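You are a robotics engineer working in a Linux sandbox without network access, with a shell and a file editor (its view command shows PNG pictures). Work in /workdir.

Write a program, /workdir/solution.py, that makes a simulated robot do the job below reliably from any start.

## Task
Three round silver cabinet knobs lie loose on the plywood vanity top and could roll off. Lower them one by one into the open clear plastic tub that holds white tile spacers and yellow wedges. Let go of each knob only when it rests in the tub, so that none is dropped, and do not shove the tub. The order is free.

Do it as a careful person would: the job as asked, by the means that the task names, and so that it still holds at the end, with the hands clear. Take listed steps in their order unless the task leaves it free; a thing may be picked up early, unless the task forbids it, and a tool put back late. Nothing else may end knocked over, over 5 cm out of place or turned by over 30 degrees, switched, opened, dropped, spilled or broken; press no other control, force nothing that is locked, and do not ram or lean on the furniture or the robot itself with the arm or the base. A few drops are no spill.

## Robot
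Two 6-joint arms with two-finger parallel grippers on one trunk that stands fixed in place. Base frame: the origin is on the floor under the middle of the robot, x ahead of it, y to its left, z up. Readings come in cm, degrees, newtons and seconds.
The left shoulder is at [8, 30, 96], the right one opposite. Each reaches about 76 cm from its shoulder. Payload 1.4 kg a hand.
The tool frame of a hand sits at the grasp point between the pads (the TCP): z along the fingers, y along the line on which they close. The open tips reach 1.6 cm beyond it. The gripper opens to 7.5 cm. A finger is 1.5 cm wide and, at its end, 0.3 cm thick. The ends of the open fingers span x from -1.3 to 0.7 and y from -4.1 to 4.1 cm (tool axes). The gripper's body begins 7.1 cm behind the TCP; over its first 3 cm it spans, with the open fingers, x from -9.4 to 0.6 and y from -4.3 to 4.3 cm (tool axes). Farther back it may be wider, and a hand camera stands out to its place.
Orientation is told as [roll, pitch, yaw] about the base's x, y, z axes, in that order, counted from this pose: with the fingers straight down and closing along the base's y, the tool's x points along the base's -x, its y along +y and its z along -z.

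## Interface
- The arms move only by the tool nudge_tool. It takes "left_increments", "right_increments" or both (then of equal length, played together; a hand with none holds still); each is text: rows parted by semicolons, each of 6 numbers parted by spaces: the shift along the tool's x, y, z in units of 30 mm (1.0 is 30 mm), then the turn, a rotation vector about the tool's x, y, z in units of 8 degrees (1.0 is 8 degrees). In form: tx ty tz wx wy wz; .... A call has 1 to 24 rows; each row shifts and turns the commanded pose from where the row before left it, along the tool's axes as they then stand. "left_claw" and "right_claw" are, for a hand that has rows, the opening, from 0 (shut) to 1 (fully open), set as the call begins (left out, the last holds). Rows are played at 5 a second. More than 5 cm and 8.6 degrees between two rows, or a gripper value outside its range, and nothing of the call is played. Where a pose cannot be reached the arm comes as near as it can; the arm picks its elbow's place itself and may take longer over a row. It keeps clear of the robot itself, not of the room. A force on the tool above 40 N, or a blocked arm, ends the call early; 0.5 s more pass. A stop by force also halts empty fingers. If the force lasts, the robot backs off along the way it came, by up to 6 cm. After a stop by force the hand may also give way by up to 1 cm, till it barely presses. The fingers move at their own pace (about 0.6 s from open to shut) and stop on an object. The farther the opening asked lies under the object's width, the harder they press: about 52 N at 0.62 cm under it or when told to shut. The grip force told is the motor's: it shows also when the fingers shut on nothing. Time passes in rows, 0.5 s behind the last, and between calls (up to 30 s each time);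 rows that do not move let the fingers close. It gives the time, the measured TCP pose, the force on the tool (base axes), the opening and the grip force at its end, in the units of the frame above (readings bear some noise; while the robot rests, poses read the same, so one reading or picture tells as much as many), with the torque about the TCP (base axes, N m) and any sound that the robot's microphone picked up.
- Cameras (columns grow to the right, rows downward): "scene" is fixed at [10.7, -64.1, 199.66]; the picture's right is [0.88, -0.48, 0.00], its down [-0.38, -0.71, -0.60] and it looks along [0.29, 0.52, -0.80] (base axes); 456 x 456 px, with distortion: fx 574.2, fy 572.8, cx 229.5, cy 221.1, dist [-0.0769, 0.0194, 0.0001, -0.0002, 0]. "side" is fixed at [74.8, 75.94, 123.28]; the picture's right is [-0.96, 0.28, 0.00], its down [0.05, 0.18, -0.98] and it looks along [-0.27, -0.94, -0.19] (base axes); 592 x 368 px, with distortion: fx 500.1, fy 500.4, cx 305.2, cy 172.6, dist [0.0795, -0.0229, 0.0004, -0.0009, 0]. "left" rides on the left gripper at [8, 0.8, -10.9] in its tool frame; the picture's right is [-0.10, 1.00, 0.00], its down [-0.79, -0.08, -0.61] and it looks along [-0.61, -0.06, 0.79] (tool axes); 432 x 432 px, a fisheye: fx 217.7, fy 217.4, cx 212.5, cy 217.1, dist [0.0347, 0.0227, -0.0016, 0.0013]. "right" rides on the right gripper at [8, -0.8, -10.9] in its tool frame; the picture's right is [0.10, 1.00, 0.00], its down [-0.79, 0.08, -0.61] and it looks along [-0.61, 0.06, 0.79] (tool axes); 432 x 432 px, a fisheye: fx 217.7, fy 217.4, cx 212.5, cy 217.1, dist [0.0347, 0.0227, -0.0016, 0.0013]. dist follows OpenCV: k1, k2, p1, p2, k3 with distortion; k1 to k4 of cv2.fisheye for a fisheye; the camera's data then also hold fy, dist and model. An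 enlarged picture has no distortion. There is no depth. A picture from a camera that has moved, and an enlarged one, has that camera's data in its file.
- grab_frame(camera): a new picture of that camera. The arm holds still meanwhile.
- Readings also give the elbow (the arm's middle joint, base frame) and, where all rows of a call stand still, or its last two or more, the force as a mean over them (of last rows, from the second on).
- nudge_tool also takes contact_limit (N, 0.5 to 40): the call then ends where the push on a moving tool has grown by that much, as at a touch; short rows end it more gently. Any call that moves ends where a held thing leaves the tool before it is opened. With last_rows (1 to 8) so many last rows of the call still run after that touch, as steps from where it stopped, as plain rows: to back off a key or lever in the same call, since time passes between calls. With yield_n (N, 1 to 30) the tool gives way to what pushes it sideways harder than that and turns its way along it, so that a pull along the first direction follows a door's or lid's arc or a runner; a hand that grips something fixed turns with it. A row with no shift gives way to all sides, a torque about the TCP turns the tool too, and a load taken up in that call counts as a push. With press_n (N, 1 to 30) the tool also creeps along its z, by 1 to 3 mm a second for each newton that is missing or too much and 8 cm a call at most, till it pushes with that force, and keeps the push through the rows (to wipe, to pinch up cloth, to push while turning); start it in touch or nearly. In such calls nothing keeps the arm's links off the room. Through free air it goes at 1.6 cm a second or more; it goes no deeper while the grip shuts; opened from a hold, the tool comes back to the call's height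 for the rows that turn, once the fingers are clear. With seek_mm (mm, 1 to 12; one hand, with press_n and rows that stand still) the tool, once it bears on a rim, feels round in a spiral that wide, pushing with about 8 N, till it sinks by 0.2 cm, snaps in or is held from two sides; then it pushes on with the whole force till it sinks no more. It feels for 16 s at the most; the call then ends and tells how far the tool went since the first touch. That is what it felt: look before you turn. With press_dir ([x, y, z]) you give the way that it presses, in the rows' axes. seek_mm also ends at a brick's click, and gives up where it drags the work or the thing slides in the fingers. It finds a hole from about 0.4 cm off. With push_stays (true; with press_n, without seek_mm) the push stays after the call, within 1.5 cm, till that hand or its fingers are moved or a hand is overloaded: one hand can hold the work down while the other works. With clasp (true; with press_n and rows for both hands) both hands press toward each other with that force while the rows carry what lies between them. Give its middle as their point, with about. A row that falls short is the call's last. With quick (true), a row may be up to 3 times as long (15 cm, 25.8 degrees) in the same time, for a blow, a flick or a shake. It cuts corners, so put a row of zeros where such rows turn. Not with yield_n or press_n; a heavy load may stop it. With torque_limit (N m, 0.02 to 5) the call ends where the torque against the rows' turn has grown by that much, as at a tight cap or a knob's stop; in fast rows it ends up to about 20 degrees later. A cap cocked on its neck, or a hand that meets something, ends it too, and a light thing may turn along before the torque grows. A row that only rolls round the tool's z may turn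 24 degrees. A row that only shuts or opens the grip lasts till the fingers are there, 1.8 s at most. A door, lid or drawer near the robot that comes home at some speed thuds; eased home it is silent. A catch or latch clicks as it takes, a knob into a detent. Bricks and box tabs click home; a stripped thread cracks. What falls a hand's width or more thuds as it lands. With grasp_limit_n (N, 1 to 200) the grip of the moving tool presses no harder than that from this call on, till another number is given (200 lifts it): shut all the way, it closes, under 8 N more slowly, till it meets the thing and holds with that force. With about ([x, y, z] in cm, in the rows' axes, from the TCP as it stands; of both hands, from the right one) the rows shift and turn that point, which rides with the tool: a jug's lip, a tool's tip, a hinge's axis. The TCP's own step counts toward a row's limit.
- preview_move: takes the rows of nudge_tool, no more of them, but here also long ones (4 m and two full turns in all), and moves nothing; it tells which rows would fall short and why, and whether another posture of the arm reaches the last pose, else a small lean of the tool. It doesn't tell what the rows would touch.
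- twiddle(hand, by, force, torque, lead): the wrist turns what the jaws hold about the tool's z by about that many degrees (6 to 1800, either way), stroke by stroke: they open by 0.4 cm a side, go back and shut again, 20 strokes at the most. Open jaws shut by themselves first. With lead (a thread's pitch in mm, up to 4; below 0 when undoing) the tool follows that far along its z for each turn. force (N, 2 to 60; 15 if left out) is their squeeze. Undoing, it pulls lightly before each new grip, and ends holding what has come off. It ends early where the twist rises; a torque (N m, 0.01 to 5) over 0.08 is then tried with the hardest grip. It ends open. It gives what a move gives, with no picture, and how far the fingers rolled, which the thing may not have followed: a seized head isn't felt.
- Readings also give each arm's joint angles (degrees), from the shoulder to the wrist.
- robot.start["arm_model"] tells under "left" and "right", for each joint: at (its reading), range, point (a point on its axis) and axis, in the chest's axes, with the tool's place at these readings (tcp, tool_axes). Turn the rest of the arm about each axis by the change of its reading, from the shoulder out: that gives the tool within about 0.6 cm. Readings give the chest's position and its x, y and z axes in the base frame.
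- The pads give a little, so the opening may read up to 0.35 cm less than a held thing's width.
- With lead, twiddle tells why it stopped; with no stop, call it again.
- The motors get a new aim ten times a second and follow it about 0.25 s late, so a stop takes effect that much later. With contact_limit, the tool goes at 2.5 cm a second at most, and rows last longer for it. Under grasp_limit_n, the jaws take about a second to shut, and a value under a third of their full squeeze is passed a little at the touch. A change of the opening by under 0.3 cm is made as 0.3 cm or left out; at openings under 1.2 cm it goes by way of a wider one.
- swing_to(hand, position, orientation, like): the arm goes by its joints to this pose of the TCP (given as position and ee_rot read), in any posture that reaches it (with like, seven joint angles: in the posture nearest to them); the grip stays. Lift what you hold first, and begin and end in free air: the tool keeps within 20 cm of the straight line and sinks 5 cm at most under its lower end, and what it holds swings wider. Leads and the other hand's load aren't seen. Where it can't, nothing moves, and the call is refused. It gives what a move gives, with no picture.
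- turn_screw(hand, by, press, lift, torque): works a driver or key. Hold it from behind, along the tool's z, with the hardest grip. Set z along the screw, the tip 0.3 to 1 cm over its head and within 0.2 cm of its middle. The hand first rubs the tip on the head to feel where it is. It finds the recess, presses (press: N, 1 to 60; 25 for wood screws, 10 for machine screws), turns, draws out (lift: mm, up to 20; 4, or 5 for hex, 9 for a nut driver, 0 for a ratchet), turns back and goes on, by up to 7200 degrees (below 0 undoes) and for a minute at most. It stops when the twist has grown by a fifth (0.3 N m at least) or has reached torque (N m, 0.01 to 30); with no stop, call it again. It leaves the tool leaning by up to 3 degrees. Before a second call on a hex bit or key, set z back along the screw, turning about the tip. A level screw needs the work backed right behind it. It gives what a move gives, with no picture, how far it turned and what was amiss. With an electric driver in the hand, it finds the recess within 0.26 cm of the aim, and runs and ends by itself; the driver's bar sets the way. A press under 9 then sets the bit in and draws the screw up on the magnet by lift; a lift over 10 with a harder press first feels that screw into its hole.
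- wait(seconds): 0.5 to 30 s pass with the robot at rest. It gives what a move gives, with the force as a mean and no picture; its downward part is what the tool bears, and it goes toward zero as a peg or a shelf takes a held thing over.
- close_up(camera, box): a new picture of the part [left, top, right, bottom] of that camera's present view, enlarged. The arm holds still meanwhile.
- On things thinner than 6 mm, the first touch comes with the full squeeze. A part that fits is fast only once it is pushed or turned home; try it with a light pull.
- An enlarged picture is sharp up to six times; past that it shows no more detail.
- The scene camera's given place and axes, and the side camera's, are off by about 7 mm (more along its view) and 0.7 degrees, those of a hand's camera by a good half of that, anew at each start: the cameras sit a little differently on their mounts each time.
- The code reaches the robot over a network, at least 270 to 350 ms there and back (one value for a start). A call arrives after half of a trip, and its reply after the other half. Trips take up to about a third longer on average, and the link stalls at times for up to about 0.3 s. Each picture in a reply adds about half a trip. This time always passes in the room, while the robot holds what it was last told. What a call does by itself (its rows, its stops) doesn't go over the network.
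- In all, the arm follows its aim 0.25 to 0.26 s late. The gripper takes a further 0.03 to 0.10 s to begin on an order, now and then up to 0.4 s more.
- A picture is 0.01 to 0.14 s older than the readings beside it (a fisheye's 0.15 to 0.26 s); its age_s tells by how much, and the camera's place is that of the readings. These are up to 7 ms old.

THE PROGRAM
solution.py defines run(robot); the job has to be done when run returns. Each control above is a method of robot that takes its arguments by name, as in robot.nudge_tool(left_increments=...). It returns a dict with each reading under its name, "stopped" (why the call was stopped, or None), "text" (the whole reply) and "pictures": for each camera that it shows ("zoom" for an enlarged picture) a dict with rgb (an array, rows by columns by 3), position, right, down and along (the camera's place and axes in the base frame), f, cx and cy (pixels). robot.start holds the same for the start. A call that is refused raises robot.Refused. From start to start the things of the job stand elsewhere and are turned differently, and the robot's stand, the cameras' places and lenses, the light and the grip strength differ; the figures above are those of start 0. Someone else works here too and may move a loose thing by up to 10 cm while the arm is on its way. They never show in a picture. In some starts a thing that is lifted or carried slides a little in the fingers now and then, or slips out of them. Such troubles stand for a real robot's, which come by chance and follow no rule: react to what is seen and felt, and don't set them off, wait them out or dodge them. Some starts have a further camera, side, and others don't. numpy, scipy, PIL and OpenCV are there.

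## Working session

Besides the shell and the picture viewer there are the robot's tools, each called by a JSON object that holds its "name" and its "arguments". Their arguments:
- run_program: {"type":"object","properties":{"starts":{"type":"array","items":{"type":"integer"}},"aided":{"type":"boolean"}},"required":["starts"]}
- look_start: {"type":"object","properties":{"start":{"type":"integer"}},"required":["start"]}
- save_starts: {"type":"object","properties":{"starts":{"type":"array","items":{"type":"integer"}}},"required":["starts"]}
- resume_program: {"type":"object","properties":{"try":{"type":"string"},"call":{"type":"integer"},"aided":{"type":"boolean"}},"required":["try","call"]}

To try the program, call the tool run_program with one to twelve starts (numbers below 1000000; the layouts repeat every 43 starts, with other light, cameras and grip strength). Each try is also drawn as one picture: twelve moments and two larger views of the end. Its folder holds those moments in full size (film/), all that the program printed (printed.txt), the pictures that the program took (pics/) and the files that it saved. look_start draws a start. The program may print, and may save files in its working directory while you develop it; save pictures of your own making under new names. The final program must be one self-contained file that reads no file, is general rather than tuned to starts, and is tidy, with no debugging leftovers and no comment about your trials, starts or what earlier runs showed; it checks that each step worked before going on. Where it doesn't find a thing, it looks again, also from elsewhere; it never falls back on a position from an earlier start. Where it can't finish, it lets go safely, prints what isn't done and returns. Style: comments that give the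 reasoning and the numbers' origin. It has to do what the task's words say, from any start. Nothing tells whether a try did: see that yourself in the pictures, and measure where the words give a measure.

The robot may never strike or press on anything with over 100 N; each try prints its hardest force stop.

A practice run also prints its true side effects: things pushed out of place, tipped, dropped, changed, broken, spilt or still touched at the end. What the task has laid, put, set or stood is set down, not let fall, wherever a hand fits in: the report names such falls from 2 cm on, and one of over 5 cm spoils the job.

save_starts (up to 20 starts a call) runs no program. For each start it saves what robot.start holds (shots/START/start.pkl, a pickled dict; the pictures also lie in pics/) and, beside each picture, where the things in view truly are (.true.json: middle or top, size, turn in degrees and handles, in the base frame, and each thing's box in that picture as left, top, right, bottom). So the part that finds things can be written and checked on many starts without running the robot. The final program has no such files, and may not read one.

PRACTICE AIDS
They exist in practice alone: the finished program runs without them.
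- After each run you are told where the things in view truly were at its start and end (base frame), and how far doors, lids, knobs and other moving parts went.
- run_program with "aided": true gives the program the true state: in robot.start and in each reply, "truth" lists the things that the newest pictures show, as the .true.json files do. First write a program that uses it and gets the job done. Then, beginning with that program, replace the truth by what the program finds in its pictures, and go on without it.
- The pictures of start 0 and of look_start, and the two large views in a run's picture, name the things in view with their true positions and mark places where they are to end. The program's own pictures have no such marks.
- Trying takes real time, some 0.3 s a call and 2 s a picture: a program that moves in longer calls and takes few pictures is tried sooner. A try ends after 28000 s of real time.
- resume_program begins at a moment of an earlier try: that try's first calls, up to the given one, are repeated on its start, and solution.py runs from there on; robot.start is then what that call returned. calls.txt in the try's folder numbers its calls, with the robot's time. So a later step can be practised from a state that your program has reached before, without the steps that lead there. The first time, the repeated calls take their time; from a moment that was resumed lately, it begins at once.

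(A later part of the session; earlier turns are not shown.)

```bash
cd /workdir; cat src/c_arm.py src/d_plan.py
```

```text
# ---------------------------------------------------------------------------------------- arms

SOFT_GRIP = 14  # N; if the pads miss the rim, a hard squeeze would shoot the knob away
FIRM_GRIP = 38  # N; the pads' corners alone hold the rim, so a jolt must not move it
SCENE_DOUBT = 3.5  # the scene camera's 7 mm and 0.7 degrees, some 130 cm away, plus the arm's own error
ARM_DOUBT = 1.5  # how far the arm's error changes from one posture to another
JOINT_MARGIN = 4  # degrees kept from the joints' stops
REACH_MARGIN = 0.5  # kept from full stretch, for the corrections that are still to come


class Setback(Exception):
    """A step did not work out; the job goes on from a fresh look."""


class Linkage:
    """An arm's joints in closed form: a turret, three hinges in one plane, a sideways swing and a roll."""

    JOINTS = [0, 1, 3, 4, 5, 6]  # the third of the seven that are told never moves

    def __init__(self, model, chest):
        axis, point = np.array(model["axis"]), np.array(model["point"]) + chest
        hand = Pose(chest + model["tcp"], np.transpose(model["tool_axes"])) @ Pose(TIP, np.eye(3))
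        wrist = point[6] + axis[6] * ((point[5] - point[6]) @ axis[6])
        ahead = np.cross(axis[1], UP)
        self.base = point[0]
        self.shoulder = (point[1] - self.base) @ ahead, point[1][2]
        self.lengths = np.linalg.norm(np.diff([point[1], point[3], point[4], wrist], axis=0), axis=1)
        self.wrist = hand.local(wrist)
        self.limits = np.array(model["range"])[self.JOINTS].T + [[JOINT_MARGIN], [-JOINT_MARGIN]]
        swing_sign = -(axis[5] @ ahead) * (hand.axes[:, 0] @ ahead)
        self.signs = np.sign([axis[0] @ UP, 1, 1, 1, swing_sign, axis[6] @ hand.axes[:, 2]])
        self.zero = np.zeros(6)
        self.zero = np.array(model["at"])[self.JOINTS] - self.solve(Pose.stack([hand]))[0][0]

    def solve(self, hands):
        """For each pose: the joint angles, the reach to spare, and points along the forearm and wrist."""
        wrist = hands.place(self.wrist)
        x, y, z = np.moveaxis(hands.axes, -1, 0)
        ahead = unit((wrist - self.base) * [1, 1, 0])
        across = np.cross(UP, ahead)

        def along(pitch):
            return ahead * np.sin(pitch)[:, None] + UP * np.cos(pitch)[:, None]

        upper, fore, last = self.lengths
        pitch = np.arctan2(dot(z, ahead), z[:, 2]) % (2 * np.pi)
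        link = along(pitch)
        hinge = wrist - last * link
        out, up = dot(hinge - self.base, ahead) - self.shoulder[0], hinge[:, 2] - self.shoulder[1]
        span = np.hypot(out, up)
        bend = np.arccos(np.clip((span**2 - upper**2 - fore**2) / (2 * upper * fore), -1, 1))
        lift = np.arctan2(out, up) - np.arctan2(fore * np.sin(bend), upper + fore * np.cos(bend))
        swing_axis = np.cross(across, link)
        swing = np.arcsin(np.clip(dot(z, across), -1, 1))
        roll = np.arctan2(-dot(y, swing_axis), dot(x, swing_axis))
        angles = np.c_[np.arctan2(ahead[:, 1], ahead[:, 0]), lift, bend, pitch - lift - bend, swing, roll]
        points = [hinge - back * along(lift + bend) for back in (0, 4, 8, 12, 16)]
        points += [wrist - 4 * link, wrist - 6 * swing_axis, wrist - 6 * swing_axis - 3 * link]
        return np.degrees(angles) * self.signs + self.zero, upper + fore - span, np.stack(points, axis=1)

    def raised(self, hands, lift):
        """The poses lifted by the shoulder alone. Near full stretch a truly upright path would swing
        three joints by degrees for each centimetre, and their unequal lags make the hand jump."""
        ahead = unit((hands.place(self.wrist) - self.base) * [1, 1, 0])
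        pivot = (self.base + self.shoulder[0] * ahead) * [1, 1, 0] + self.shoulder[1] * UP
        out, up = dot(hands.at - pivot, ahead), hands.at[..., 2] - self.shoulder[1]
        angle = np.arcsin(np.clip((up + lift) / np.hypot(out, up), -1, 1)) - np.arctan2(up, out)
        return Pose(pivot, spun(np.cross(ahead, UP) * angle[..., None])) @ hands.moved(-pivot)

    def within_stretch(self, hands):
        """The poses, leaning by up to 4 degrees more where the arm would else be too short."""
        axes = hands.axes.copy()
        for _ in range(8):
            short = self.solve(Pose(hands.at, axes))[1] < 0.15
            axes[short] = axes[short] @ turned("Y", -0.5)
        return Pose(hands.at, axes)


def hand_balls(opening, held=None):
    """The hand and its load as rows of x, y, z and radius, from the robot's description and pictures."""
    z = np.linspace(0, -8.7, 13)
    near = np.interp(-z, [0, 2.9, 6.1, 8.7], [0, 0.25, 0.9, -0.1])
    far = np.interp(-z, [0, 4.1, 6.6], [-1.12, -4.9, -9.7])
    inner = np.full_like(z, opening / 2)
    outer = inner + np.interp(-z, [0, 2, 6.6], [0.3, 0.57, 2.2])
    edges = ((near, inner), (near, outer), (far, outer))
    fingers = [np.c_[x, side * y, z, 0 * z] for side in (1, -1) for x, y in edges]
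    corners = list(itertools.product([-0.1], [-4.3, 0, 4.3], [-8.7, -9.7, -10.7, -11.7], [0]))
    body = list(itertools.product([-8.7, -5.2, -1.7], [-2.9, 0, 2.9], [-10.2], [1.6]))
    motor = [(-5.1, 0, z, 3) for z in (-12.6, -15.1, -17.6)]
    camera = [(x, 0, -13.7, 0.8) for x in (-0.7, 0.8, 2.3, 3.8, 5.3)] + [(7.7, y, -12.9, 1.6) for y in (-0.8, 0.8)]
    load = [] if held is None else [[*held.place(KNOB_MIDDLE), KNOB_RADIUS]]
    return np.vstack(fingers + [corners, body, motor, camera] + load)


class Camera:
    """One of the robot's cameras, as it stands."""

    def __init__(self, robot, name):
        self.robot, self.name = robot, name
        self.lens = robot.start["pictures"][name]

    def take(self, shot):
        return View(shot())

    def whole_view(self):
        return View(self.lens)

    def look(self):
        return self.take(lambda: self.robot.grab_frame(camera=self.name)["pictures"][self.name])

    def close_up(self, point, radius):
        """An enlarged picture of what lies within the radius of the point."""
        view = self.whole_view()
        half = min(radius * view.scale(point), view.size.min() / 2 - 1)
        middle = np.clip(view.project(point), half, view.size - half)
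        box = [int(edge) for edge in (*(middle - half), *(middle + half))]
        return self.take(lambda: self.robot.close_up(camera=self.name, box=box)["pictures"]["zoom"])


class Arm(Camera):
    """An arm with its hand camera. Its poses are the motors' readings, corrected by what it has seen."""

    def __init__(self, robot, name):
        super().__init__(robot, name)
        self.linkage = Linkage(robot.start["arm_model"][name], np.array(robot.start["chest position"]))
        self.offset, self.twist, self.doubt = np.zeros(3), np.eye(3), SCENE_DOUBT
        self.read(robot.start)
        self.command = self.reading
        self.told_mount = self.mount = self.reading.inverse() @ View(self.lens).pose
        self.held = None  # the pose in the hand of the knob that it grips
        # At the gate the hand is drawn back from the vanity; at home it is out of the scene camera's way too.
        self.gate, self.home = self.outstretched(15, 23, 6.5, 5), self.outstretched(60, 24, 6.5, 5)

    def outstretched(self, outwards, length, height, tilt):
        heading = outwards * np.sign(self.linkage.base[1])
        x, y, _ = self.linkage.base + turned("Z", heading) @ [length, 0, 0]
        return Pose([x, y, TOP + height], aimed(heading, tilt))

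    def read(self, reply):
        axes = Rotation.from_euler("xyz", reply[f"{self.name}_ee_rot"], degrees=True).as_matrix() @ DOWN
        self.reading = Pose(reply[f"{self.name}_position"] + axes @ TIP, axes)
        self.width = reply[f"{self.name}_gripper_width"]

    @property
    def hand(self):
        return Pose(self.reading.at + self.offset, self.reading.axes @ self.twist)

    @property
    def lead(self):
        """How far the command runs ahead of the soft joints."""
        return self.command.at - self.reading.at

    def as_read(self, hands):
        return Pose(hands.at - self.offset, hands.axes @ self.twist.T)

    def reaches(self, hands, margin=REACH_MARGIN):
        angles, spare, _ = self.linkage.solve(self.as_read(hands))
        low, high = self.linkage.limits
        off_own_arm = np.linalg.norm((hands.at - self.linkage.base)[:, :2], axis=1) > 19
        return off_own_arm & (spare > margin) & np.all((angles > low) & (angles < high), axis=1)

    def balls(self, hands, shape):
        """Middles and radii of balls that cover the hand, given as its shape, and the forearm."""
        links = self.linkage.solve(self.as_read(hands))[2] + self.offset
        return np.hstack([hands.place(shape[:, :3]), links]), np.r_[shape[:, 3], [4.0] * links.shape[1]]

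    def play(self, rows, **options):
        text = "; ".join(" ".join(f"{value:.5f}" for value in row) for row in rows)
        try:
            reply = self.robot.nudge_tool(**{f"{self.name}_increments": text}, **options)
        except self.robot.Refused as refusal:
            self.command = self.reading
            raise Setback(f"a move of the {self.name} arm was refused: {refusal}") from refusal
        self.read(reply)
        cut_short = reply["stopped"] or ("out of reach" in reply["text"] and "out of reach")
        if cut_short:
            self.command = self.reading
        # A knob is 1.6 cm wide at the least, and the pads give 0.35.
        if self.held is not None and (self.width < 0.9 or "left the tool" in str(cut_short)):
            self.held = None
            raise Setback("a knob slipped out of the fingers")
        if cut_short:
            raise Setback(f"the {self.name} arm stopped: {cut_short}")

    def drive(self, command, step):
        """Lead the command along a line, a step and 4 degrees a row."""
        line = self.linkage.within_stretch(self.command.line_to(command, step, 4))
        tcp = Pose.stack([self.command, *line[1:]]) @ Pose(-TIP, np.eye(3))
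        back = np.swapaxes(tcp.axes[:-1], 1, 2)
        shifts = (back @ np.diff(tcp.at, axis=0)[..., None])[..., 0]
        turns = Rotation.from_matrix(back @ tcp.axes[1:]).as_rotvec(degrees=True)
        self.command = line[-1]
        for rows in np.array_split(np.c_[shifts / 3, turns / 8], math.ceil(len(turns) / 24)):
            self.play(rows)

    def move(self, hand, step=1.0):
        """The command keeps its lead: upwards against the sag, and on short ways against friction too."""
        short = np.linalg.norm((hand.at - self.hand.at)[:2]) < 3
        command = self.as_read(hand).moved(short * self.lead * [1, 1, 0])
        self.drive(self.linkage.raised(command, max(self.lead[2], 0)), step)

    def shift(self, change):
        self.drive(self.linkage.raised(self.command.moved(change * [1, 1, 0]), change[2]), 0.5)

    def settle(self, point, tolerance):
        """The soft joints stop short of the command, so lead it on until the hand is at the point."""
        for _ in range(5):
            error = point - self.hand.at
            # More than 2.5 cm of lead is no longer friction and sag: something is in the way.
            if np.linalg.norm(error) < tolerance or np.linalg.norm(self.lead + 0.8 * error) > 2.5:
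                break
            self.shift(0.8 * error)

    def open(self, width):
        self.held = None
        self.play(np.zeros((2, 6)), **{f"{self.name}_claw": min(width / WIDEST, 1.0)})

    def shut(self, force):
        self.play(np.zeros((3, 6)), grasp_limit_n=force, **{f"{self.name}_claw": 0.0})

    def take(self, shot):
        """A picture is up to 0.26 s older than its camera's place, so it counts only once the arm rests."""
        for _ in range(4):
            picture, before = shot(), self.reading
            self.reading = View(picture).pose @ self.told_mount.inverse()
            if np.linalg.norm(self.reading.at - before.at) < 0.15:
                break
        return View(picture, self.hand @ self.mount)

    def whole_view(self):
        return View(self.lens, self.hand @ self.mount)

    def find_fingers(self):
        """Measure the camera's place against the open fingertips; it is told up to 2 cm wrong."""
        shape = FingerShape(self.close_up(self.hand.place(FingerShape.middle), 5.5))
        fingers = shape.search([self.hand], 1.4, np.arange(0.88, 1.13, 0.02))
        fingers, quality = shape.fit(fingers, (0.15, 0.1, 0.08), shift=1, tilt=0.01, turn=0.01)
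        if quality < 0.4:  # 0.6 with all edges in sight, 0.15 by chance
            return False
        self.mount = fingers.inverse() @ shape.view.pose
        return True

    def learn(self, seen, expected=None):
        """Correct the hand's pose by a thing that rests on the vanity, and give the thing's own pose.

        The thing's height tells the hand's. If it stands, its slant tells the hand's slant. If it is
        expected at a place, the difference is put down to the hand, as far as that is in doubt; but
        a much greater one means that the thing has been moved."""
        if stands(seen):
            upright = spun(0.8 * np.cross(seen.axes[:, 2], UP))  # a part of it is the fit's own noise
            seen = seen.turned_about(self.hand.at, upright)
            self.twist = self.reading.axes.T @ upright @ self.hand.axes
        thing = resting(seen)
        change = UP * (thing.at - seen.at)
        if expected is not None:
            aside = (expected.place(KNOB_MIDDLE) - thing.place(KNOB_MIDDLE)) * [1, 1, 0]
            if np.linalg.norm(aside) < self.doubt + 1:
                aside = limited(aside, self.doubt)
                thing, change, self.doubt = thing.moved(aside), change + aside, 0.0
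        self.offset = self.offset + change
        return thing


# ---------------------------------------------------------------------------------------- planning

PICK_OPENING = 4.6  # 0.7 cm to spare on either side of a knob's head
PICK_HOVER = 6.0  # from this high the hand camera sees a knob well, and the fingers clear it by 3.5 cm
PICK_TILT = 40  # about what it takes to reach into the tub, so that the knob lands nearly level
RELEASE_OPENING = 3.8  # no wider, to keep off the tub's walls and the other knobs
RIM_HOVER = 3.0  # a knob crosses the tub's rim so high: the stretched arm sags by up to 1.4 cm
KNOB_SPACING = 3.7  # between knobs in the tub: a head's width and a finger
ROOMY = 2.5  # more clearance than this is worth nothing more
TIGHT = 0.1  # and less than this is no way to go
STROKE = 3.0  # a pushed knob stays on the pad for so long

Plan = namedtuple("Plan", "hand hover score")
Push = namedtuple("Push", "axes way strokes score")


class Room:
    """What the hands have to keep clear of. The cloth and the mask are too low and far back to matter."""

    def __init__(self):
        self.tub = self.box = None
        self.loose = []  # knobs on the vanity
        self.stowed = []  # knobs in the tub, in its frame

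    def inside_tub(self, points):
        """How far the points lie within the rim, seen from above."""
        if self.tub is None:
            return np.full(np.shape(points)[:-1], -np.inf)
        return -rounded_rectangle(self.tub.local(points)[..., :2], TUB_HALF, TUB_CORNER)

    def clearance(self, arm, hands, shape, taken=None):
        """For each pose, the smallest gap between the arm and anything but the knob to be taken."""
        points, radii = arm.balls(hands, shape)
        height = points[..., 2] - TOP
        inside = self.inside_tub(points)
        off_wall = np.maximum(inside - TUB_DRAFT * np.maximum(TUB_HEIGHT - height, 0), -inside - TUB_LIP)
        off_box = rounded_rectangle(self.box.local(points)[..., :2], BOX_HALF, 0.5)
        gaps = np.where(radii > 0, height, np.inf)  # the fingers are meant to come down to the top
        for aside, top in ((off_wall, TUB_HEIGHT), (off_box, BOX_HEIGHT)):
            gaps = np.minimum(gaps, np.hypot(np.maximum(aside, 0), np.maximum(height - top, 0)))
        # Brushing a knob does less harm than touching the tub or the box, so 1.2 cm less will do.
        for knob in [knob for knob in self.loose if knob is not taken] + [self.tub @ knob for knob in self.stowed]:
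            gaps = np.minimum(gaps, np.linalg.norm(points - knob.place(KNOB_MIDDLE), axis=-1) - KNOB_RADIUS + 1.2)
        return np.min(gaps - radii, axis=1)


def rate_descents(arm, room, hands, lift, shape, taken=None):
    """For each pose a hover above it, and the clearance on the way down; -inf if there is none."""
    hovers = arm.linkage.raised(hands, lift)
    usable = arm.reaches(hands) & arm.reaches(hovers)
    gaps = np.where(usable, ROOMY, -np.inf)
    for share in (0, 0.3, 0.65, 1):
        usable &= gaps > TIGHT
        if usable.any():
            on_the_way = hands[usable].towards(hovers[usable], share)
            gaps[usable] = np.minimum(gaps[usable], room.clearance(arm, on_the_way, shape, taken))
    return hovers, np.where(gaps > TIGHT, gaps, -np.inf)


def grip_pose(knob, axes):
    """The hand with the knob's rim between its pads. Anywhere else the knob tapers, and slips.

    The tips go down to the vanity, or 1 cm under the rim. Seen from the side a finger ends in a
    square corner, and the rim goes to the middle of its width at that height."""
    rim = knob.place(KNOB_RIM)
    depth = min(rim[2] - TOP, 1.0)
    fingers = axes[..., 2]
    ahead = np.clip(depth / np.tan(2 * np.arccos(-fingers[..., 2:])), -0.3, 0.3)
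    return Pose(rim - depth * UP - ahead * unit(fingers * [1, 1, 0]), axes)


def plan_pick(arm, room, knob, axes=None):
    """The best way for the arm to come down on a knob; with these axes, if any are given."""
    straight = bearing(knob.at - arm.linkage.base)
    turn, tilt = combinations(np.arange(-90, 91, 7.5), np.arange(10, 56, 2.5))
    costs = 0.005 * np.abs(turn) + 0.015 * np.abs(tilt - PICK_TILT) if axes is None else 0
    hands = grip_pose(knob, aimed(straight + turn, tilt) if axes is None else axes[None])
    hovers, gaps = rate_descents(arm, room, hands, PICK_HOVER, hand_balls(PICK_OPENING), knob)
    # Closing at a slant to a lying knob's axis would spin it away.
    scores = gaps - costs - 3 * np.abs(hands.axes[:, :, 1] @ knob.axes[:, 2])
    best = scores.argmax()
    return Plan(hands[best], hovers[best], scores[best])


def plan_push(arm, taker, room, knob):
    """How the arm can slide a knob along the vanity, with the flat of a finger, to where the taker gets it."""
    side = np.sign(taker.linkage.base[1] - arm.linkage.base[1])
    rest = copy.copy(room)
    rest.loose = [other for other in room.loose if other is not knob]
    # The front edge is not seen, but the box stands back from it, so its middle marks safe ground.
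    nearest = min(knob.at[0] - 1, room.box.at[0] - 2)
    best = Push(None, None, 0, -np.inf)
    for heading in range(-45, 46, 15):
        way = side * turned("Z", heading)[:, 1]
        axes = aimed(heading, np.arange(15, 51, 5))
        gaps = np.full(len(axes), ROOMY)
        for strokes in range(7):
            pushed = knob.moved(strokes * STROKE * way)
            _, here = rate_descents(arm, rest, grip_pose(pushed, axes), PICK_HOVER, hand_balls(PICK_OPENING + 1))
            gaps = np.minimum(gaps, here)
            if pushed.at[0] < nearest or gaps.max() < best.score or np.isinf(gaps.max()):
                break
            # The knob may stop a centimetre short.
            score = min(gaps.max(), plan_pick(taker, rest, pushed.moved(-way)).score) - 0.1 * strokes
            if strokes and score > best.score:
                best = Push(axes[gaps.argmax()], way, strokes, score)
    return best


def support_height(spots):
    """How high a knob first touches at spots in the tub's frame: on the highest point under its head."""
    under = turned("Z", np.arange(0, 360, 30)) @ [KNOB_WIDTH / 2, 0, 0]
    return fill_height(spots[..., None, :] + under).max(axis=-1)


def unsteadiness(spots):
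    """How much a knob would upset the loose wedges, as a cost in cm of clearance.

    Neighbours slope opposite ways, so the steps between them grow towards the ends. A knob stands
    flat on a thick end, if it keeps off the edge. Over a thin end it pries the neighbours apart."""
    wedges = Pose.stack(wedge_poses())
    nearest = wedges[np.abs(spots[:, 1:2] - wedges.at[:, 1]).argmin(axis=1)]
    along, across, _ = np.einsum("ni,nij->jn", spots - nearest.at, nearest.axes)
    return np.where(along < 0, -0.3 * along, 0.12 * along * (np.abs(across) > 0.5))


# Spots on the wedges where a knob may be set down, in the tub's frame.
SPOTS = np.stack(combinations(np.arange(-3.75, 3.8, 0.75), np.arange(-4.8, 4.9, 0.8), [0.0]), axis=-1)
SPOTS[:, 2] = support_height(SPOTS)


def plan_drops(arm, room, held, spots):
    """For each of the spots, the best way to set down a knob that is held so."""
    turn, tilt = combinations(np.arange(-50, 51, 10), np.arange(25, 68, 1.5))
    axes = aimed(bearing(room.tub.at - arm.linkage.base) + turn, tilt)
    knobs = Pose(np.zeros((len(axes), 3)), axes) @ held
    undersides = np.c_[knobs.place(KNOB_MIDDLE)[:, :2], lowest_point(knobs)]
    places = room.tub.place(spots)[:, None] - undersides
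    hands = Pose(places.reshape(-1, 3), np.tile(axes, (len(spots), 1, 1)))
    lift = np.repeat(TUB_HEIGHT + RIM_HOVER - spots[:, 2], len(axes))
    hovers, gaps = rate_descents(arm, room, hands, lift, hand_balls(RELEASE_OPENING, held))
    # A knob that lands on an edge sinks flat when it is let go: the less of that, the better.
    slant = np.abs(np.degrees(np.arccos(np.clip(knobs.axes[:, 2, 2, None], -1, 1))) - KNOB_SLANTS).min(axis=1)
    # The hand's place in the tub is known to about 0.4 cm, so the first 0.7 cm of clearance count double.
    gaps = np.minimum(gaps, 2 * gaps - 0.7)
    # The last 1.5 cm of the arm's reach are the least steady.
    gaps -= 0.2 * np.clip(1.5 - arm.linkage.solve(arm.as_read(hands))[1], 0, 1)
    scores = gaps.reshape(len(spots), -1) - 0.003 * np.abs(turn) - 0.015 * slant - unsteadiness(spots)[:, None]
    for knob in room.stowed:
        scores -= crowding(spots, knob.place(KNOB_MIDDLE))[:, None]
    best = np.arange(len(spots)) * len(axes) + scores.argmax(axis=1)
    return Plan(hands[best], hovers[best], scores.max(axis=1))


def crowding(one, other):
    return 1.5 * np.maximum(KNOB_SPACING - np.linalg.norm((one - other)[..., :2], axis=-1), 0)


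def allot(ratings):
    """One of the SPOTS for each knob, given how each rates them, such that the worst off does best."""
    choices = combinations(*[np.argsort(-rating)[:60] for rating in ratings])
    scores = np.array([np.maximum(rating[spots], -9) for rating, spots in zip(ratings, choices)])
    worth = scores.min(axis=0) + 0.3 * scores.mean(axis=0)
    for one, other in itertools.combinations(choices, 2):
        worth -= crowding(SPOTS[one], SPOTS[other])
    return [spots[worth.argmax()] for spots in choices]


def plan_route(arm, room, goal):
    """Straight legs from the hand to the goal, by way of the gate or of poses above and behind the two."""
    start, shape = arm.hand, hand_balls(arm.width, arm.held)
    ends = Pose.stack([start, goal])
    lift, back, end = combinations([0, 2, 5, 9, 15], [0, 5, 10, 16, 22], [0, 1])
    outward = unit((ends.at - arm.linkage.base) * [1, 1, 0])
    lift = lift + ends.at[:, 2].max() - ends.at[end, 2]
    behind = ends[end].moved(np.outer(lift, UP) - back[:, None] * outward[end])
    vias = Pose.stack([arm.gate, *behind, *arm.linkage.raised(ends[end], lift)[back == 0]])
    usable = arm.reaches(vias) & (room.clearance(arm, vias, shape) > 1)
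    if arm.held is not None:  # a knob is not carried out over the floor
        usable &= vias.at[:, 0] > ends.at[:, 0].min() - 1
    nodes = Pose.stack([start, goal, *vias[usable]])
    wanted = 1.5 + max(arm.doubt, ARM_DOUBT)
    least = min(0.3, room.clearance(arm, ends, shape).min() - 0.1)

    def surcharge(one, other):
        leg = nodes[one].line_to(nodes[other], 1.0, 4)
        gaps = room.clearance(arm, leg, shape)
        if gaps.min() < least or not arm.reaches(leg, -0.2)[1:].all():
            return np.inf
        return 2 * np.sum(np.maximum(wanted - gaps, 0) ** 2)

    # Legs are costed by length and turn first, and for clearance only once the best route uses them.
    costs = 3 + np.linalg.norm(nodes.at[:, None] - nodes.at, axis=-1) + 0.1 * nodes[:, None].angle_to(nodes)
    checked = set()
    while True:
        totals, following = dijkstra(costs, indices=1, return_predecessors=True)
        if not np.isfinite(totals[0]):
            raise Setback(f"the {arm.name} arm has no clear way")
        route = [0]
        while route[-1] != 1:
            route.append(following[route[-1]])
        fresh = set(zip(route, route[1:])) - checked
        if not fresh:
            return nodes[route[1:]]
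        for one, other in fresh:
            costs[other, one] += surcharge(one, other)
        checked |= fresh
```

```bash
cd /workdir; cat src/e_job.py src/z_dev.py
```

```text
# ---------------------------------------------------------------------------------------- the job

KNOB_MATCH = 0.3  # a knob scores 0.4 to 0.65, the edges of other things up to 0.25
TUB_MATCH = 0.27  # 0.4 to 0.7 with all wedges in place; under 0.25 the fit may be a centimetre off
RIM_GRIP = (2.7, 3.4)  # on a knob's rim the fingers read its width less up to 0.35 cm; on its taper, less
CREEP = 0.16  # three times the hand's scatter fore and aft; a touch of under 1 N slides it so far ahead
STALL = 1.6  # friction alone holds the hand up to 1 cm above its command
ROUNDS = 14  # three knobs, a push for each, and room for setbacks


def apart(one, other):
    return np.linalg.norm((one.place(KNOB_MIDDLE) - other.place(KNOB_MIDDLE))[:2])


def on_pads(knob, slack):
    """Whether the rim of a knob, given in the hand's frame, lies on the pads, or within the slack of them."""
    x, y, z = knob.place(KNOB_RIM)
    return max(x, z) < slack and x > z - 1.0 and abs(y) < 0.45


class Job:
    def __init__(self, robot):
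        self.scene = Camera(robot, "scene")
        self.arms = [Arm(robot, name) for name in ("left", "right")]
        self.room = Room()
        self.hidden = []  # the loose knobs that only a hand camera has seen
        self.visits = []  # the knobs that an arm has gone for, where they stood then

    @property
    def missing(self):
        return max(KNOB_COUNT - len(self.room.stowed) - len(self.room.loose), 0)

    def run(self):
        for _ in range(ROUNDS):
            try:
                if self.room.box is None:
                    self.park()
                self.survey()
                arm, knob, push = self.choose()
                if arm is None:
                    break
                self.visits.append(copy.copy(knob))
                if push:
                    self.push(arm, knob, push)
                else:
                    self.pick(arm, knob)
                    self.stow(arm)
            except Setback as setback:
                print(f"Setback: {setback}.")
            finally:
                for arm in self.arms:
                    self.withdraw(arm)
        self.report()

    def report(self):
        print(f"{len(self.room.stowed)} of {KNOB_COUNT} knobs were set down in the tub.")
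        for knob in self.room.loose:
            print(f"Not done: a knob is still on the vanity, at x {knob.at[0]:.0f}, y {knob.at[1]:.0f}.")
        if self.room.tub is None:
            print("Not done: the tub was not found.")
        elif self.missing:
            print("Not done: a knob is neither set down nor on the vanity. If it slipped, it may lie in the tub.")

    # Moving

    def park(self):
        for arm in self.arms:
            measured = arm.find_fingers()
            # The hands start just in front of the vanity's edge and below it, so they rise first.
            for via in (arm.hand.moved(UP * (arm.gate.at - arm.hand.at)), arm.gate, arm.home):
                arm.move(via, step=3)
            if not measured:
                arm.find_fingers()
            note("mount", arm.name, measured, arm.mount.at - arm.told_mount.at)

    def travel(self, arm, goal):
        for via in plan_route(arm, self.room, goal):
            note("via", arm.name, via)
            arm.doubt = max(arm.doubt, min(ARM_DOUBT, arm.doubt + 0.1 * np.linalg.norm(via.at - arm.hand.at)))
            arm.move(via, step=3 if arm.held is None else 2)
            arm.settle(via.at, 0.8)

    def rise(self, arm, height):
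        """Straight up, until the fingers and what they hold are so high over the vanity."""
        bottom = arm.hand.at[2] if arm.held is None else min(arm.hand.at[2], lowest_point(arm.hand @ arm.held))
        if bottom < TOP + height - 0.5:
            goal = arm.linkage.raised(arm.hand, TOP + height - bottom)
            arm.move(goal)
            arm.settle(goal.at, 0.8)

    def get_clear(self, arm):
        in_tub = self.room.inside_tub(arm.hand.at) > -2.5 and arm.hand.at[2] > TOP + 1
        self.rise(arm, TUB_HEIGHT + RIM_HOVER if in_tub else PICK_HOVER)

    def withdraw(self, arm):
        for _ in range(3):
            try:
                if self.room.box is not None and np.linalg.norm(arm.hand.at - arm.home.at) > 6:
                    self.get_clear(arm)
                    self.travel(arm, arm.home)
                return
            except Setback as setback:
                print(f"Setback: {setback}.")

    # Finding things from afar

    def survey(self):
        """Find the box, the tub and the loose knobs; with the hand cameras what the scene camera lacks."""
        view = self.scene.look()
        rough, _ = find_box(view)
        box, quality = find_box(self.scene.close_up(rough.at + BOX_HEIGHT * UP, 14))
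        if self.room.box is None or quality > 0.5:  # 0.7 to 0.9 with the whole lid in sight
            self.room.box = box
        note("box", box, quality)
        self.find_tub(self.scene, view)
        earlier, self.room.loose = self.room.loose, []
        self.find_knobs(self.scene, view)
        # A knob that the scene camera doesn't show stays on the list until a hand finds it gone.
        self.hidden = [knob for knob in earlier if self.is_new(knob, 4.5)][: self.missing]
        self.room.loose += self.hidden
        for outwards, arm in itertools.product((-25, 10), self.arms):
            if self.room.tub is not None and not self.missing:
                return
            # From high above the front edge, with the fingers out of its way, a hand camera sees all the top.
            self.travel(arm, arm.outstretched(outwards, 36, 28, 40))
            view = arm.look()
            if self.room.tub is None:
                self.find_tub(arm, view)
            self.hidden += self.find_knobs(arm, view)
            self.withdraw(arm)

    def is_new(self, knob, distance):
        return all(apart(knob, other) > distance for other in self.room.loose)

    def find_tub(self, camera, view):
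        known = self.room.tub
        guesses = guess_tub(view, known)
        if not guesses:
            return False
        near = camera.close_up(guesses[0].place(TubShape.middle), 11)
        tub, quality = match_tub(near, guesses, self.room.stowed, tilt=0.7)
        tub = on_vanity(near, tub, TubShape.middle)
        note("tub", camera.name, tub, quality)
        # Knobs shift and hide the wedges, so the first sight holds unless the tub has clearly been moved.
        if known is None or not tub_stayed(view, known) or (quality > 0.4 and tub.angle_to(known) > 12):
            self.room.tub = tub
        return True

    def find_knobs(self, camera, view):
        """Check knob-like blobs in close-ups until no knob is missing; gives the new ones."""
        found = []
        guesses = [guess for guess in knob_candidates(view) if self.room.inside_tub(guess.at) < -TUB_LIP]
        for guess in guesses[:10]:
            # Even with all knobs in the tub, the likeliest blob is checked.
            if guess is not guesses[0] and not self.missing:
                break
            near = camera.close_up(guess.place(KNOB_MIDDLE), 7)
            if camera is self.scene:
                knob, quality = match_knob(near, attitudes(guess), 1.2)
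                knob = on_vanity(near, knob, KNOB_MIDDLE)
            else:  # the hand's slant is in doubt, so the knob's size tells the range better
                knob, quality = match_knob(near, attitudes(guess), 1.2, (0.88, 1.0, 1.12))
                knob = resting(knob)
            note("candidate", camera.name, knob, quality)
            new = self.is_new(knob, 2.5 if camera is self.scene else 5)
            if quality > KNOB_MATCH and new and self.room.inside_tub(knob.at) < 0:
                self.room.loose.append(knob)
                found.append(knob)
        return found

    # Deciding

    def ways(self):
        """For each loose knob: the arms and pushes that may serve, with their ratings of the spots."""
        model = Pose.standing(0, 0)
        held = grip_pose(model, aimed(0, PICK_TILT)).inverse() @ model
        drops = {arm: plan_drops(arm, self.room, held, SPOTS).score for arm in self.arms}

        def rating(score, taker):
            # Near a knob the hand knows the box and the tub only through the scene camera: 0.4 cm less well.
            return np.minimum(score - 0.4, drops[taker]) + 0.1 * (score - ROOMY)

        for knob in self.room.loose:
            ways = [(arm, None, rating(plan_pick(arm, self.room, knob).score, arm)) for arm in self.arms]
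            if max(way[2].max() for way in ways) < 0.6:
                for arm, taker in itertools.permutations(self.arms):
                    push = plan_push(arm, taker, self.room, knob)
                    ways.append((arm, push, rating(push.score, taker) - 0.2))
            note("ways", knob, [(way[0].name, way[1] and way[1].strokes, round(float(way[2].max()), 2)) for way in ways])
            if any(np.isfinite(way[2].max()) for way in ways):
                yield knob, ways

    def choose(self):
        """The next arm and knob, and the push if that knob first has to be brought into reach."""
        tasks = list(self.ways()) if self.room.tub is not None and self.room.loose else []
        if not tasks:
            return None, None, None
        tasks = tasks[:KNOB_COUNT]
        spots = allot([np.max([way[2] for way in ways], axis=0) for _, ways in tasks])
        choices = []
        for (knob, ways), spot in zip(tasks, spots):
            arm, push, _ = max(ways, key=lambda way: (way[2][spot], way[2].max()))
            # A knob that gave trouble waits, and far spots come first, so that no hand reaches over a knob.
            tries = sum(apart(knob, visit) < 2 for visit in self.visits)
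            reach = np.linalg.norm(self.room.tub.place(SPOTS[spot]) - arm.linkage.base)
            note("task", knob, arm.name, push and push.strokes, SPOTS[spot], tries, reach)
            choices.append(((-tries, push is not None, reach), (arm, knob, push)))
        return max(choices, key=lambda choice: choice[0])[1]

    # Taking a knob

    def match_near(self, arm, knob, reach):
        view = arm.close_up(knob.place(KNOB_MIDDLE), 2.2 + reach)
        seen, quality = match_knob(view, [knob], reach, 1 + np.linspace(-0.12, 0.12, 5))
        note("sight", arm.name, seen, quality, arm.hand)
        if quality < KNOB_MATCH:
            self.room.loose.remove(knob)
            raise Setback("the knob is not where it was")
        return seen

    def sight_knob(self, arm, knob, reach):
        """Look at a knob on the vanity, and correct its pose and the hand's height and slant."""
        found = arm.learn(self.match_near(arm, knob, reach))
        knob.at, knob.axes = found.at, found.axes

    def align_with_scene(self, arm, knob):
        """Find the hand's error by a knob that the scene camera has placed: the box and tub share it."""
        seen = self.match_near(arm, knob, arm.doubt + 1)
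        nearest = min(self.room.loose, key=lambda other: apart(other, seen))
        if apart(nearest, seen) > 2 and sum(apart(knob, visit) < 1 for visit in self.visits) == 1:
            # So great an error may as well be a knob that has been moved since.
            if match_knob(self.scene.close_up(nearest.place(KNOB_MIDDLE), 7), [nearest], 0.5)[1] < KNOB_MATCH:
                raise Setback("the knob may have been moved")
        arm.learn(seen, nearest)
        note("learnt", arm.offset, np.degrees(Rotation.from_matrix(arm.twist).as_rotvec()))
        for other in self.arms:
            if other.doubt == SCENE_DOUBT:
                other.offset, other.doubt = arm.offset * [1, 1, 0], 2.5

    def approach(self, arm, knob, axes=None):
        """Bring the open fingers down on either side of the knob."""
        arm.open(PICK_OPENING)
        for attempt in range(3):
            plan = plan_pick(arm, self.room, knob, axes)
            note("pick", arm.name, plan.hand, plan.score)
            if not np.isfinite(plan.score):
                raise Setback("the knob is out of this arm's reach after all")
            if attempt and np.linalg.norm(plan.hover.at - arm.hand.at) < 3 and plan.hover.angle_to(arm.hand) < 10:
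                break
            self.travel(arm, plan.hover)
            if attempt == 0 and knob not in self.hidden:
                self.align_with_scene(arm, knob)
            self.sight_knob(arm, knob, arm.doubt + 2.5)
        # At half the height the tips are still above the knob, and its place is seen to a millimetre.
        self.hover_over(arm, knob, grip_pose(knob, plan.hand.axes).towards(plan.hover, 0.5))
        self.straddle(arm, knob, plan.hand.axes)

    def hover_over(self, arm, knob, goal):
        arm.move(goal)
        arm.settle(np.r_[goal.at[:2], arm.hand.at[2]], 0.25)
        self.sight_knob(arm, knob, 1.2)

    def straddle(self, arm, knob, axes):
        """Set the fingertips down beside the knob. They don't slide on the vanity, so they aim from above it."""
        for _ in range(3):
            self.hover_over(arm, knob, arm.linkage.raised(grip_pose(knob, axes), 1.2))
            goal = grip_pose(knob, axes)
            arm.move(goal)
            arm.settle(goal.at, 0.22)
            self.sight_knob(arm, knob, 1.0)
            note("rim", arm.hand.local(knob.place(KNOB_RIM)), arm.hand.at - grip_pose(knob, axes).at, arm.lead)
            if on_pads(arm.hand.inverse() @ knob, 0.08):
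                return
        raise Setback("the fingers did not get round the knob")

    def push(self, arm, knob, push):
        self.approach(arm, knob, push.axes)
        for stroke in range(push.strokes):
            if stroke:
                self.straddle(arm, knob, push.axes)
            arm.settle(arm.hand.at + 0.25 * UP, 0.15)  # or the fingertips would stick on the vanity
            touch = arm.hand.at + (PICK_OPENING - KNOB_WIDTH) / 2 * push.way
            goal = touch + STROKE * push.way
            arm.shift(goal - arm.hand.at)
            arm.settle(goal, 0.5)
            knob.at = knob.at + max((arm.hand.at - touch) @ push.way, 0) * push.way
            self.sight_knob(arm, knob, 1.8)
        arm.move(grip_pose(knob, push.axes))

    def sight_held(self, arm):
        """Measure how the knob sits in the fingers; it may have slid."""
        knob = arm.hand @ arm.held
        axis = np.radians(arm.hand.axes[:, 1])
        guesses = [knob.turned_about(knob.place(KNOB_RIM), spun(angle * axis)) for angle in (0, -15, 15)]
        seen, quality = match_knob(arm.close_up(knob.place(KNOB_MIDDLE), 3.2), guesses, 0.8, (0.95, 1.0, 1.05))
        held = arm.hand.inverse() @ seen
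        note("held", held.place(KNOB_RIM), np.degrees(np.arccos(seen.axes[:, 2] @ knob.axes[:, 2])), quality, arm.width)
        # The fingers hide part of the outline, so less of a match will do if it lies midway between them.
        if quality > 0.8 * KNOB_MATCH and abs(held.place(KNOB_RIM)[1]) < 0.3:
            arm.held = held

    def pick(self, arm, knob):
        self.approach(arm, knob)
        for force in (SOFT_GRIP, FIRM_GRIP):
            arm.shut(force)
            note("shut", arm.width)
            if not RIM_GRIP[0] < arm.width < RIM_GRIP[1]:
                arm.open(PICK_OPENING)
                raise Setback("the fingers missed the knob's rim")
        arm.held = arm.hand.inverse() @ knob
        self.room.loose.remove(knob)
        self.rise(arm, 1.5)
        self.sight_held(arm)
        if arm.width < RIM_GRIP[0] or not on_pads(arm.held, 0.25):
            self.set_back(arm)
            raise Setback("the grip was too poor to carry the knob")

    # Setting it down

    def descend(self, arm, floor):
        """Lower the held knob until it bears on something, and tell its height over the floor then.

        The force readings are too coarse to feel a touch, and the stretched arm wavers up and down by
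        half a centimetre. But fore and aft it is steady, until a touch bends the soft wrist."""
        ahead = unit(arm.hand.axes[:, 2] * [1, 1, 0])
        leads = []
        while True:
            gap = lowest_point(arm.hand @ arm.held) - floor
            leads.append(arm.lead @ ahead)
            creep = np.median(leads) - leads[-1]
            note("lower", arm.hand.at, arm.lead, gap, creep)
            if gap < -2:  # deeper than the spacers give
                return np.inf
            # Where no touch is expected yet, it takes a clearer sign.
            if creep > CREEP * np.interp(gap, [0.2, 0.6], [1, 1.6]) or arm.lead[2] < -STALL:
                return gap
            arm.shift(-np.clip(gap / 3, 0.2, 1.0) * UP)

    def set_back(self, arm):
        """Put the held knob down on the vanity, straight below."""
        self.descend(arm, TOP)
        arm.open(PICK_OPENING)

    def sight_tub(self, arm):
        """Correct the hand's pose by the wedges, if they are seen well enough where they are expected."""
        seen, quality = match_tub(arm.look(), [self.room.tub], self.room.stowed, tilt=3)
        note("tub sight", seen, quality, self.room.tub, arm.hand, arm.doubt)
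        reach = arm.doubt + 0.9  # the last sight may have been that much off too
        if quality < TUB_MATCH or np.linalg.norm(seen.at - self.room.tub.at) > reach:
            return False
        arm.doubt = reach
        self.room.tub = arm.learn(seen, self.room.tub)
        note("learnt", arm.offset, np.degrees(Rotation.from_matrix(arm.twist).as_rotvec()))
        return True

    def choose_spot(self, arm, barred):
        rating = plan_drops(arm, self.room, arm.held, SPOTS).score
        for spot in barred:
            rating = rating - 0.5 * crowding(SPOTS, spot)
        others = [np.max([way[2] for way in ways], axis=0) for _, ways in self.ways()]
        if not np.isfinite(rating.max()):
            raise Setback("no spot in the tub is in reach")
        return SPOTS[allot([rating] + others[: KNOB_COUNT - 1])[0]]

    def plan_drop(self, arm, spot):
        """The best way to set the held knob down at the spot or next to it, and the height of its support."""
        near = SPOTS[np.linalg.norm((SPOTS - spot)[:, :2], axis=1) < 1.1]
        plans = plan_drops(arm, self.room, arm.held, near)
        best = np.argmax(plans.score - 0.8 * np.linalg.norm(near - spot, axis=1))
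        note("drop", near[best], plans.hand[best], plans.hover[best], plans.score[best])
        if not np.isfinite(plans.score[best]):
            raise Setback("the spot in the tub is out of reach after all")
        return plans.hand[best], plans.hover[best], TOP + near[best][2]

    def look_into_tub(self, arm, spot):
        """Right above the tub the camera looks past the wedges, so the hand first looks from short of it."""
        _, hover, _ = self.plan_drop(arm, spot)
        lookouts = Pose.stack([hover.moved(-back * unit(hover.axes[:, 2] * [1, 1, 0])) for back in (8, 6, 4)])
        usable = arm.reaches(lookouts) & (self.room.clearance(arm, lookouts, hand_balls(arm.width, arm.held)) > 2)
        self.travel(arm, lookouts[usable][0] if usable.any() else hover)
        self.sight_held(arm)
        return self.sight_tub(arm)

    def lower_into_tub(self, arm, spot, tolerance):
        for attempt in range(3):
            goal, hover, floor = self.plan_drop(arm, spot)
            if attempt and np.linalg.norm(hover.at - arm.hand.at) < 1.5 and hover.angle_to(arm.hand) < 12:
                break
            self.travel(arm, hover)
            self.sight_tub(arm)
        for share in (0.9, 0.6, 0.35):
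            via = goal.towards(hover, share)
            arm.move(via, step=0.7)
            arm.settle(np.r_[via.at[:2], arm.hand.at[2]], 0.25)
            if share < 0.9:
                self.sight_tub(arm)
        self.sight_held(arm)
        if self.descend(arm, floor) > tolerance:
            raise Setback("the knob did not come to rest on the wedges")

    def stow(self, arm):
        origin, barred = arm.linkage.raised(arm.hand, 3), []
        # The touch comes within 0.4 cm of the expected height, unless the wedges have been shifted.
        for tolerance in (0.4, 0.55, 0.7, 0.85):
            try:
                barred.append(self.choose_spot(arm, barred))
                if self.look_into_tub(arm, barred[-1]):
                    barred[-1] = self.choose_spot(arm, barred[:-1])  # the hand's error is known better now
                elif len(barred) == 1 and not tub_stayed(self.scene.look(), self.room.tub):
                    raise Setback("the tub is not seen where it was")
                self.lower_into_tub(arm, barred[-1], tolerance)
                break
            except Setback as setback:
                if arm.held is None:
                    raise
                print(f"Setback: {setback}.")
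            # Back where the knob came from, the arm is out of the cameras' way.
            self.get_clear(arm)
            self.travel(arm, origin)
            tub = self.room.tub
            if not self.find_tub(self.scene, self.scene.look()):
                self.find_tub(arm, arm.look())
            if self.room.tub is not tub:
                barred = []
        else:
            self.set_back(arm)
            raise Setback("the knob had to be set back on the vanity")
        knob = arm.hand @ arm.held
        arm.open(RELEASE_OPENING)
        self.room.stowed.append(self.room.tub.inverse() @ knob)
        self.get_clear(arm)
        self.sight_stowed(arm, knob)
        note("look", self.scene.close_up(self.room.tub.at, 11) and 0)

    def sight_stowed(self, arm, knob):
        """See where the knob just released has settled, so that the next ones keep off it."""
        level = UP * (lowest_point(knob) - TOP)
        guesses = [guess.moved(level) for guess in attitudes(knob)]
        seen, quality = match_knob(arm.close_up(knob.place(KNOB_MIDDLE), 4), guesses, 1.2, (0.95, 1.0, 1.05))
        note("stowed", knob, seen, quality)
        if quality > KNOB_MATCH and apart(seen, knob) < 2.5:
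            self.room.stowed[-1] = self.room.tub.inverse() @ seen


def run(robot):
    Job(robot).run()


import pickle as _pickle, traceback as _tb, time as _time, builtins as _bi
np.set_printoptions(precision=2, suppress=True, linewidth=200)
_LOG = []
_TXT = open("notes.txt", "w")
def _say(*a): _bi.print(*a, file=_TXT, flush=True)
def print(*a): _say(">>", *a); _bi.print(*a)
def _fmt(a):
    if isinstance(a, Pose):
        z = a.axes[:, 2]
        if z[2] > 0.9: return "<%s yaw%.0f ax%s>" % (a.at, bearing(a.axes[:, 0]), np.degrees(z[:2]).round(1))
        return "<%s h%.0f t%.1f>" % (a.at, bearing(z), math.degrees(math.acos(np.clip(-z[2], -1, 1))))
    if isinstance(a, (float, np.floating)): return "%.2f" % a
    return str(a)
def note(*args):
    _LOG.append(("note", args[0], [(a.at.copy(), a.axes.copy()) if isinstance(a, Pose) else a for a in args[1:]]))
    _say("   ", *map(_fmt, args))
class _Spy:
    def __init__(self, robot):
        self._r, self.start, self.Refused, self.n = robot, robot.start, robot.Refused, 0
        _LOG.append(("start", {}, robot.start))
    def __getattr__(self, name):
        def call(**kw):
            r = getattr(self._r, name)(**kw); self.n += 1
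            _LOG.append((name, kw, r))
            if r.get("pictures") and "truth" in r:
                _say("#%d" % self.n, kw.get("camera"), [(t["name"][:3], t["centre"], t.get("tilt") if "knob" in t["name"] else t.get("yaw")) for t in r["truth"] if "knob" in t["name"] or "tub" in t["name"]])
            elif r.get("pictures"): _say("#%d" % self.n, kw.get("camera"))
            odd = [l for l in r["text"].split("\n") if not l.startswith(("left_", "right_", "chest", "clock", "left joints allow", "right joints allow")) and l.strip()]
            if name == "nudge_tool" and (odd or r.get("stopped")): _say("#%d" % self.n, "TEXT", r.get("clock"), r.get("stopped"), odd)
            return r
        return call
_run = run
def run(robot):
    try: _run(_Spy(robot))
    except Exception: print("CRASH", _tb.format_exc())
    finally: _pickle.dump(_LOG, open("log.pkl", "wb"))
```

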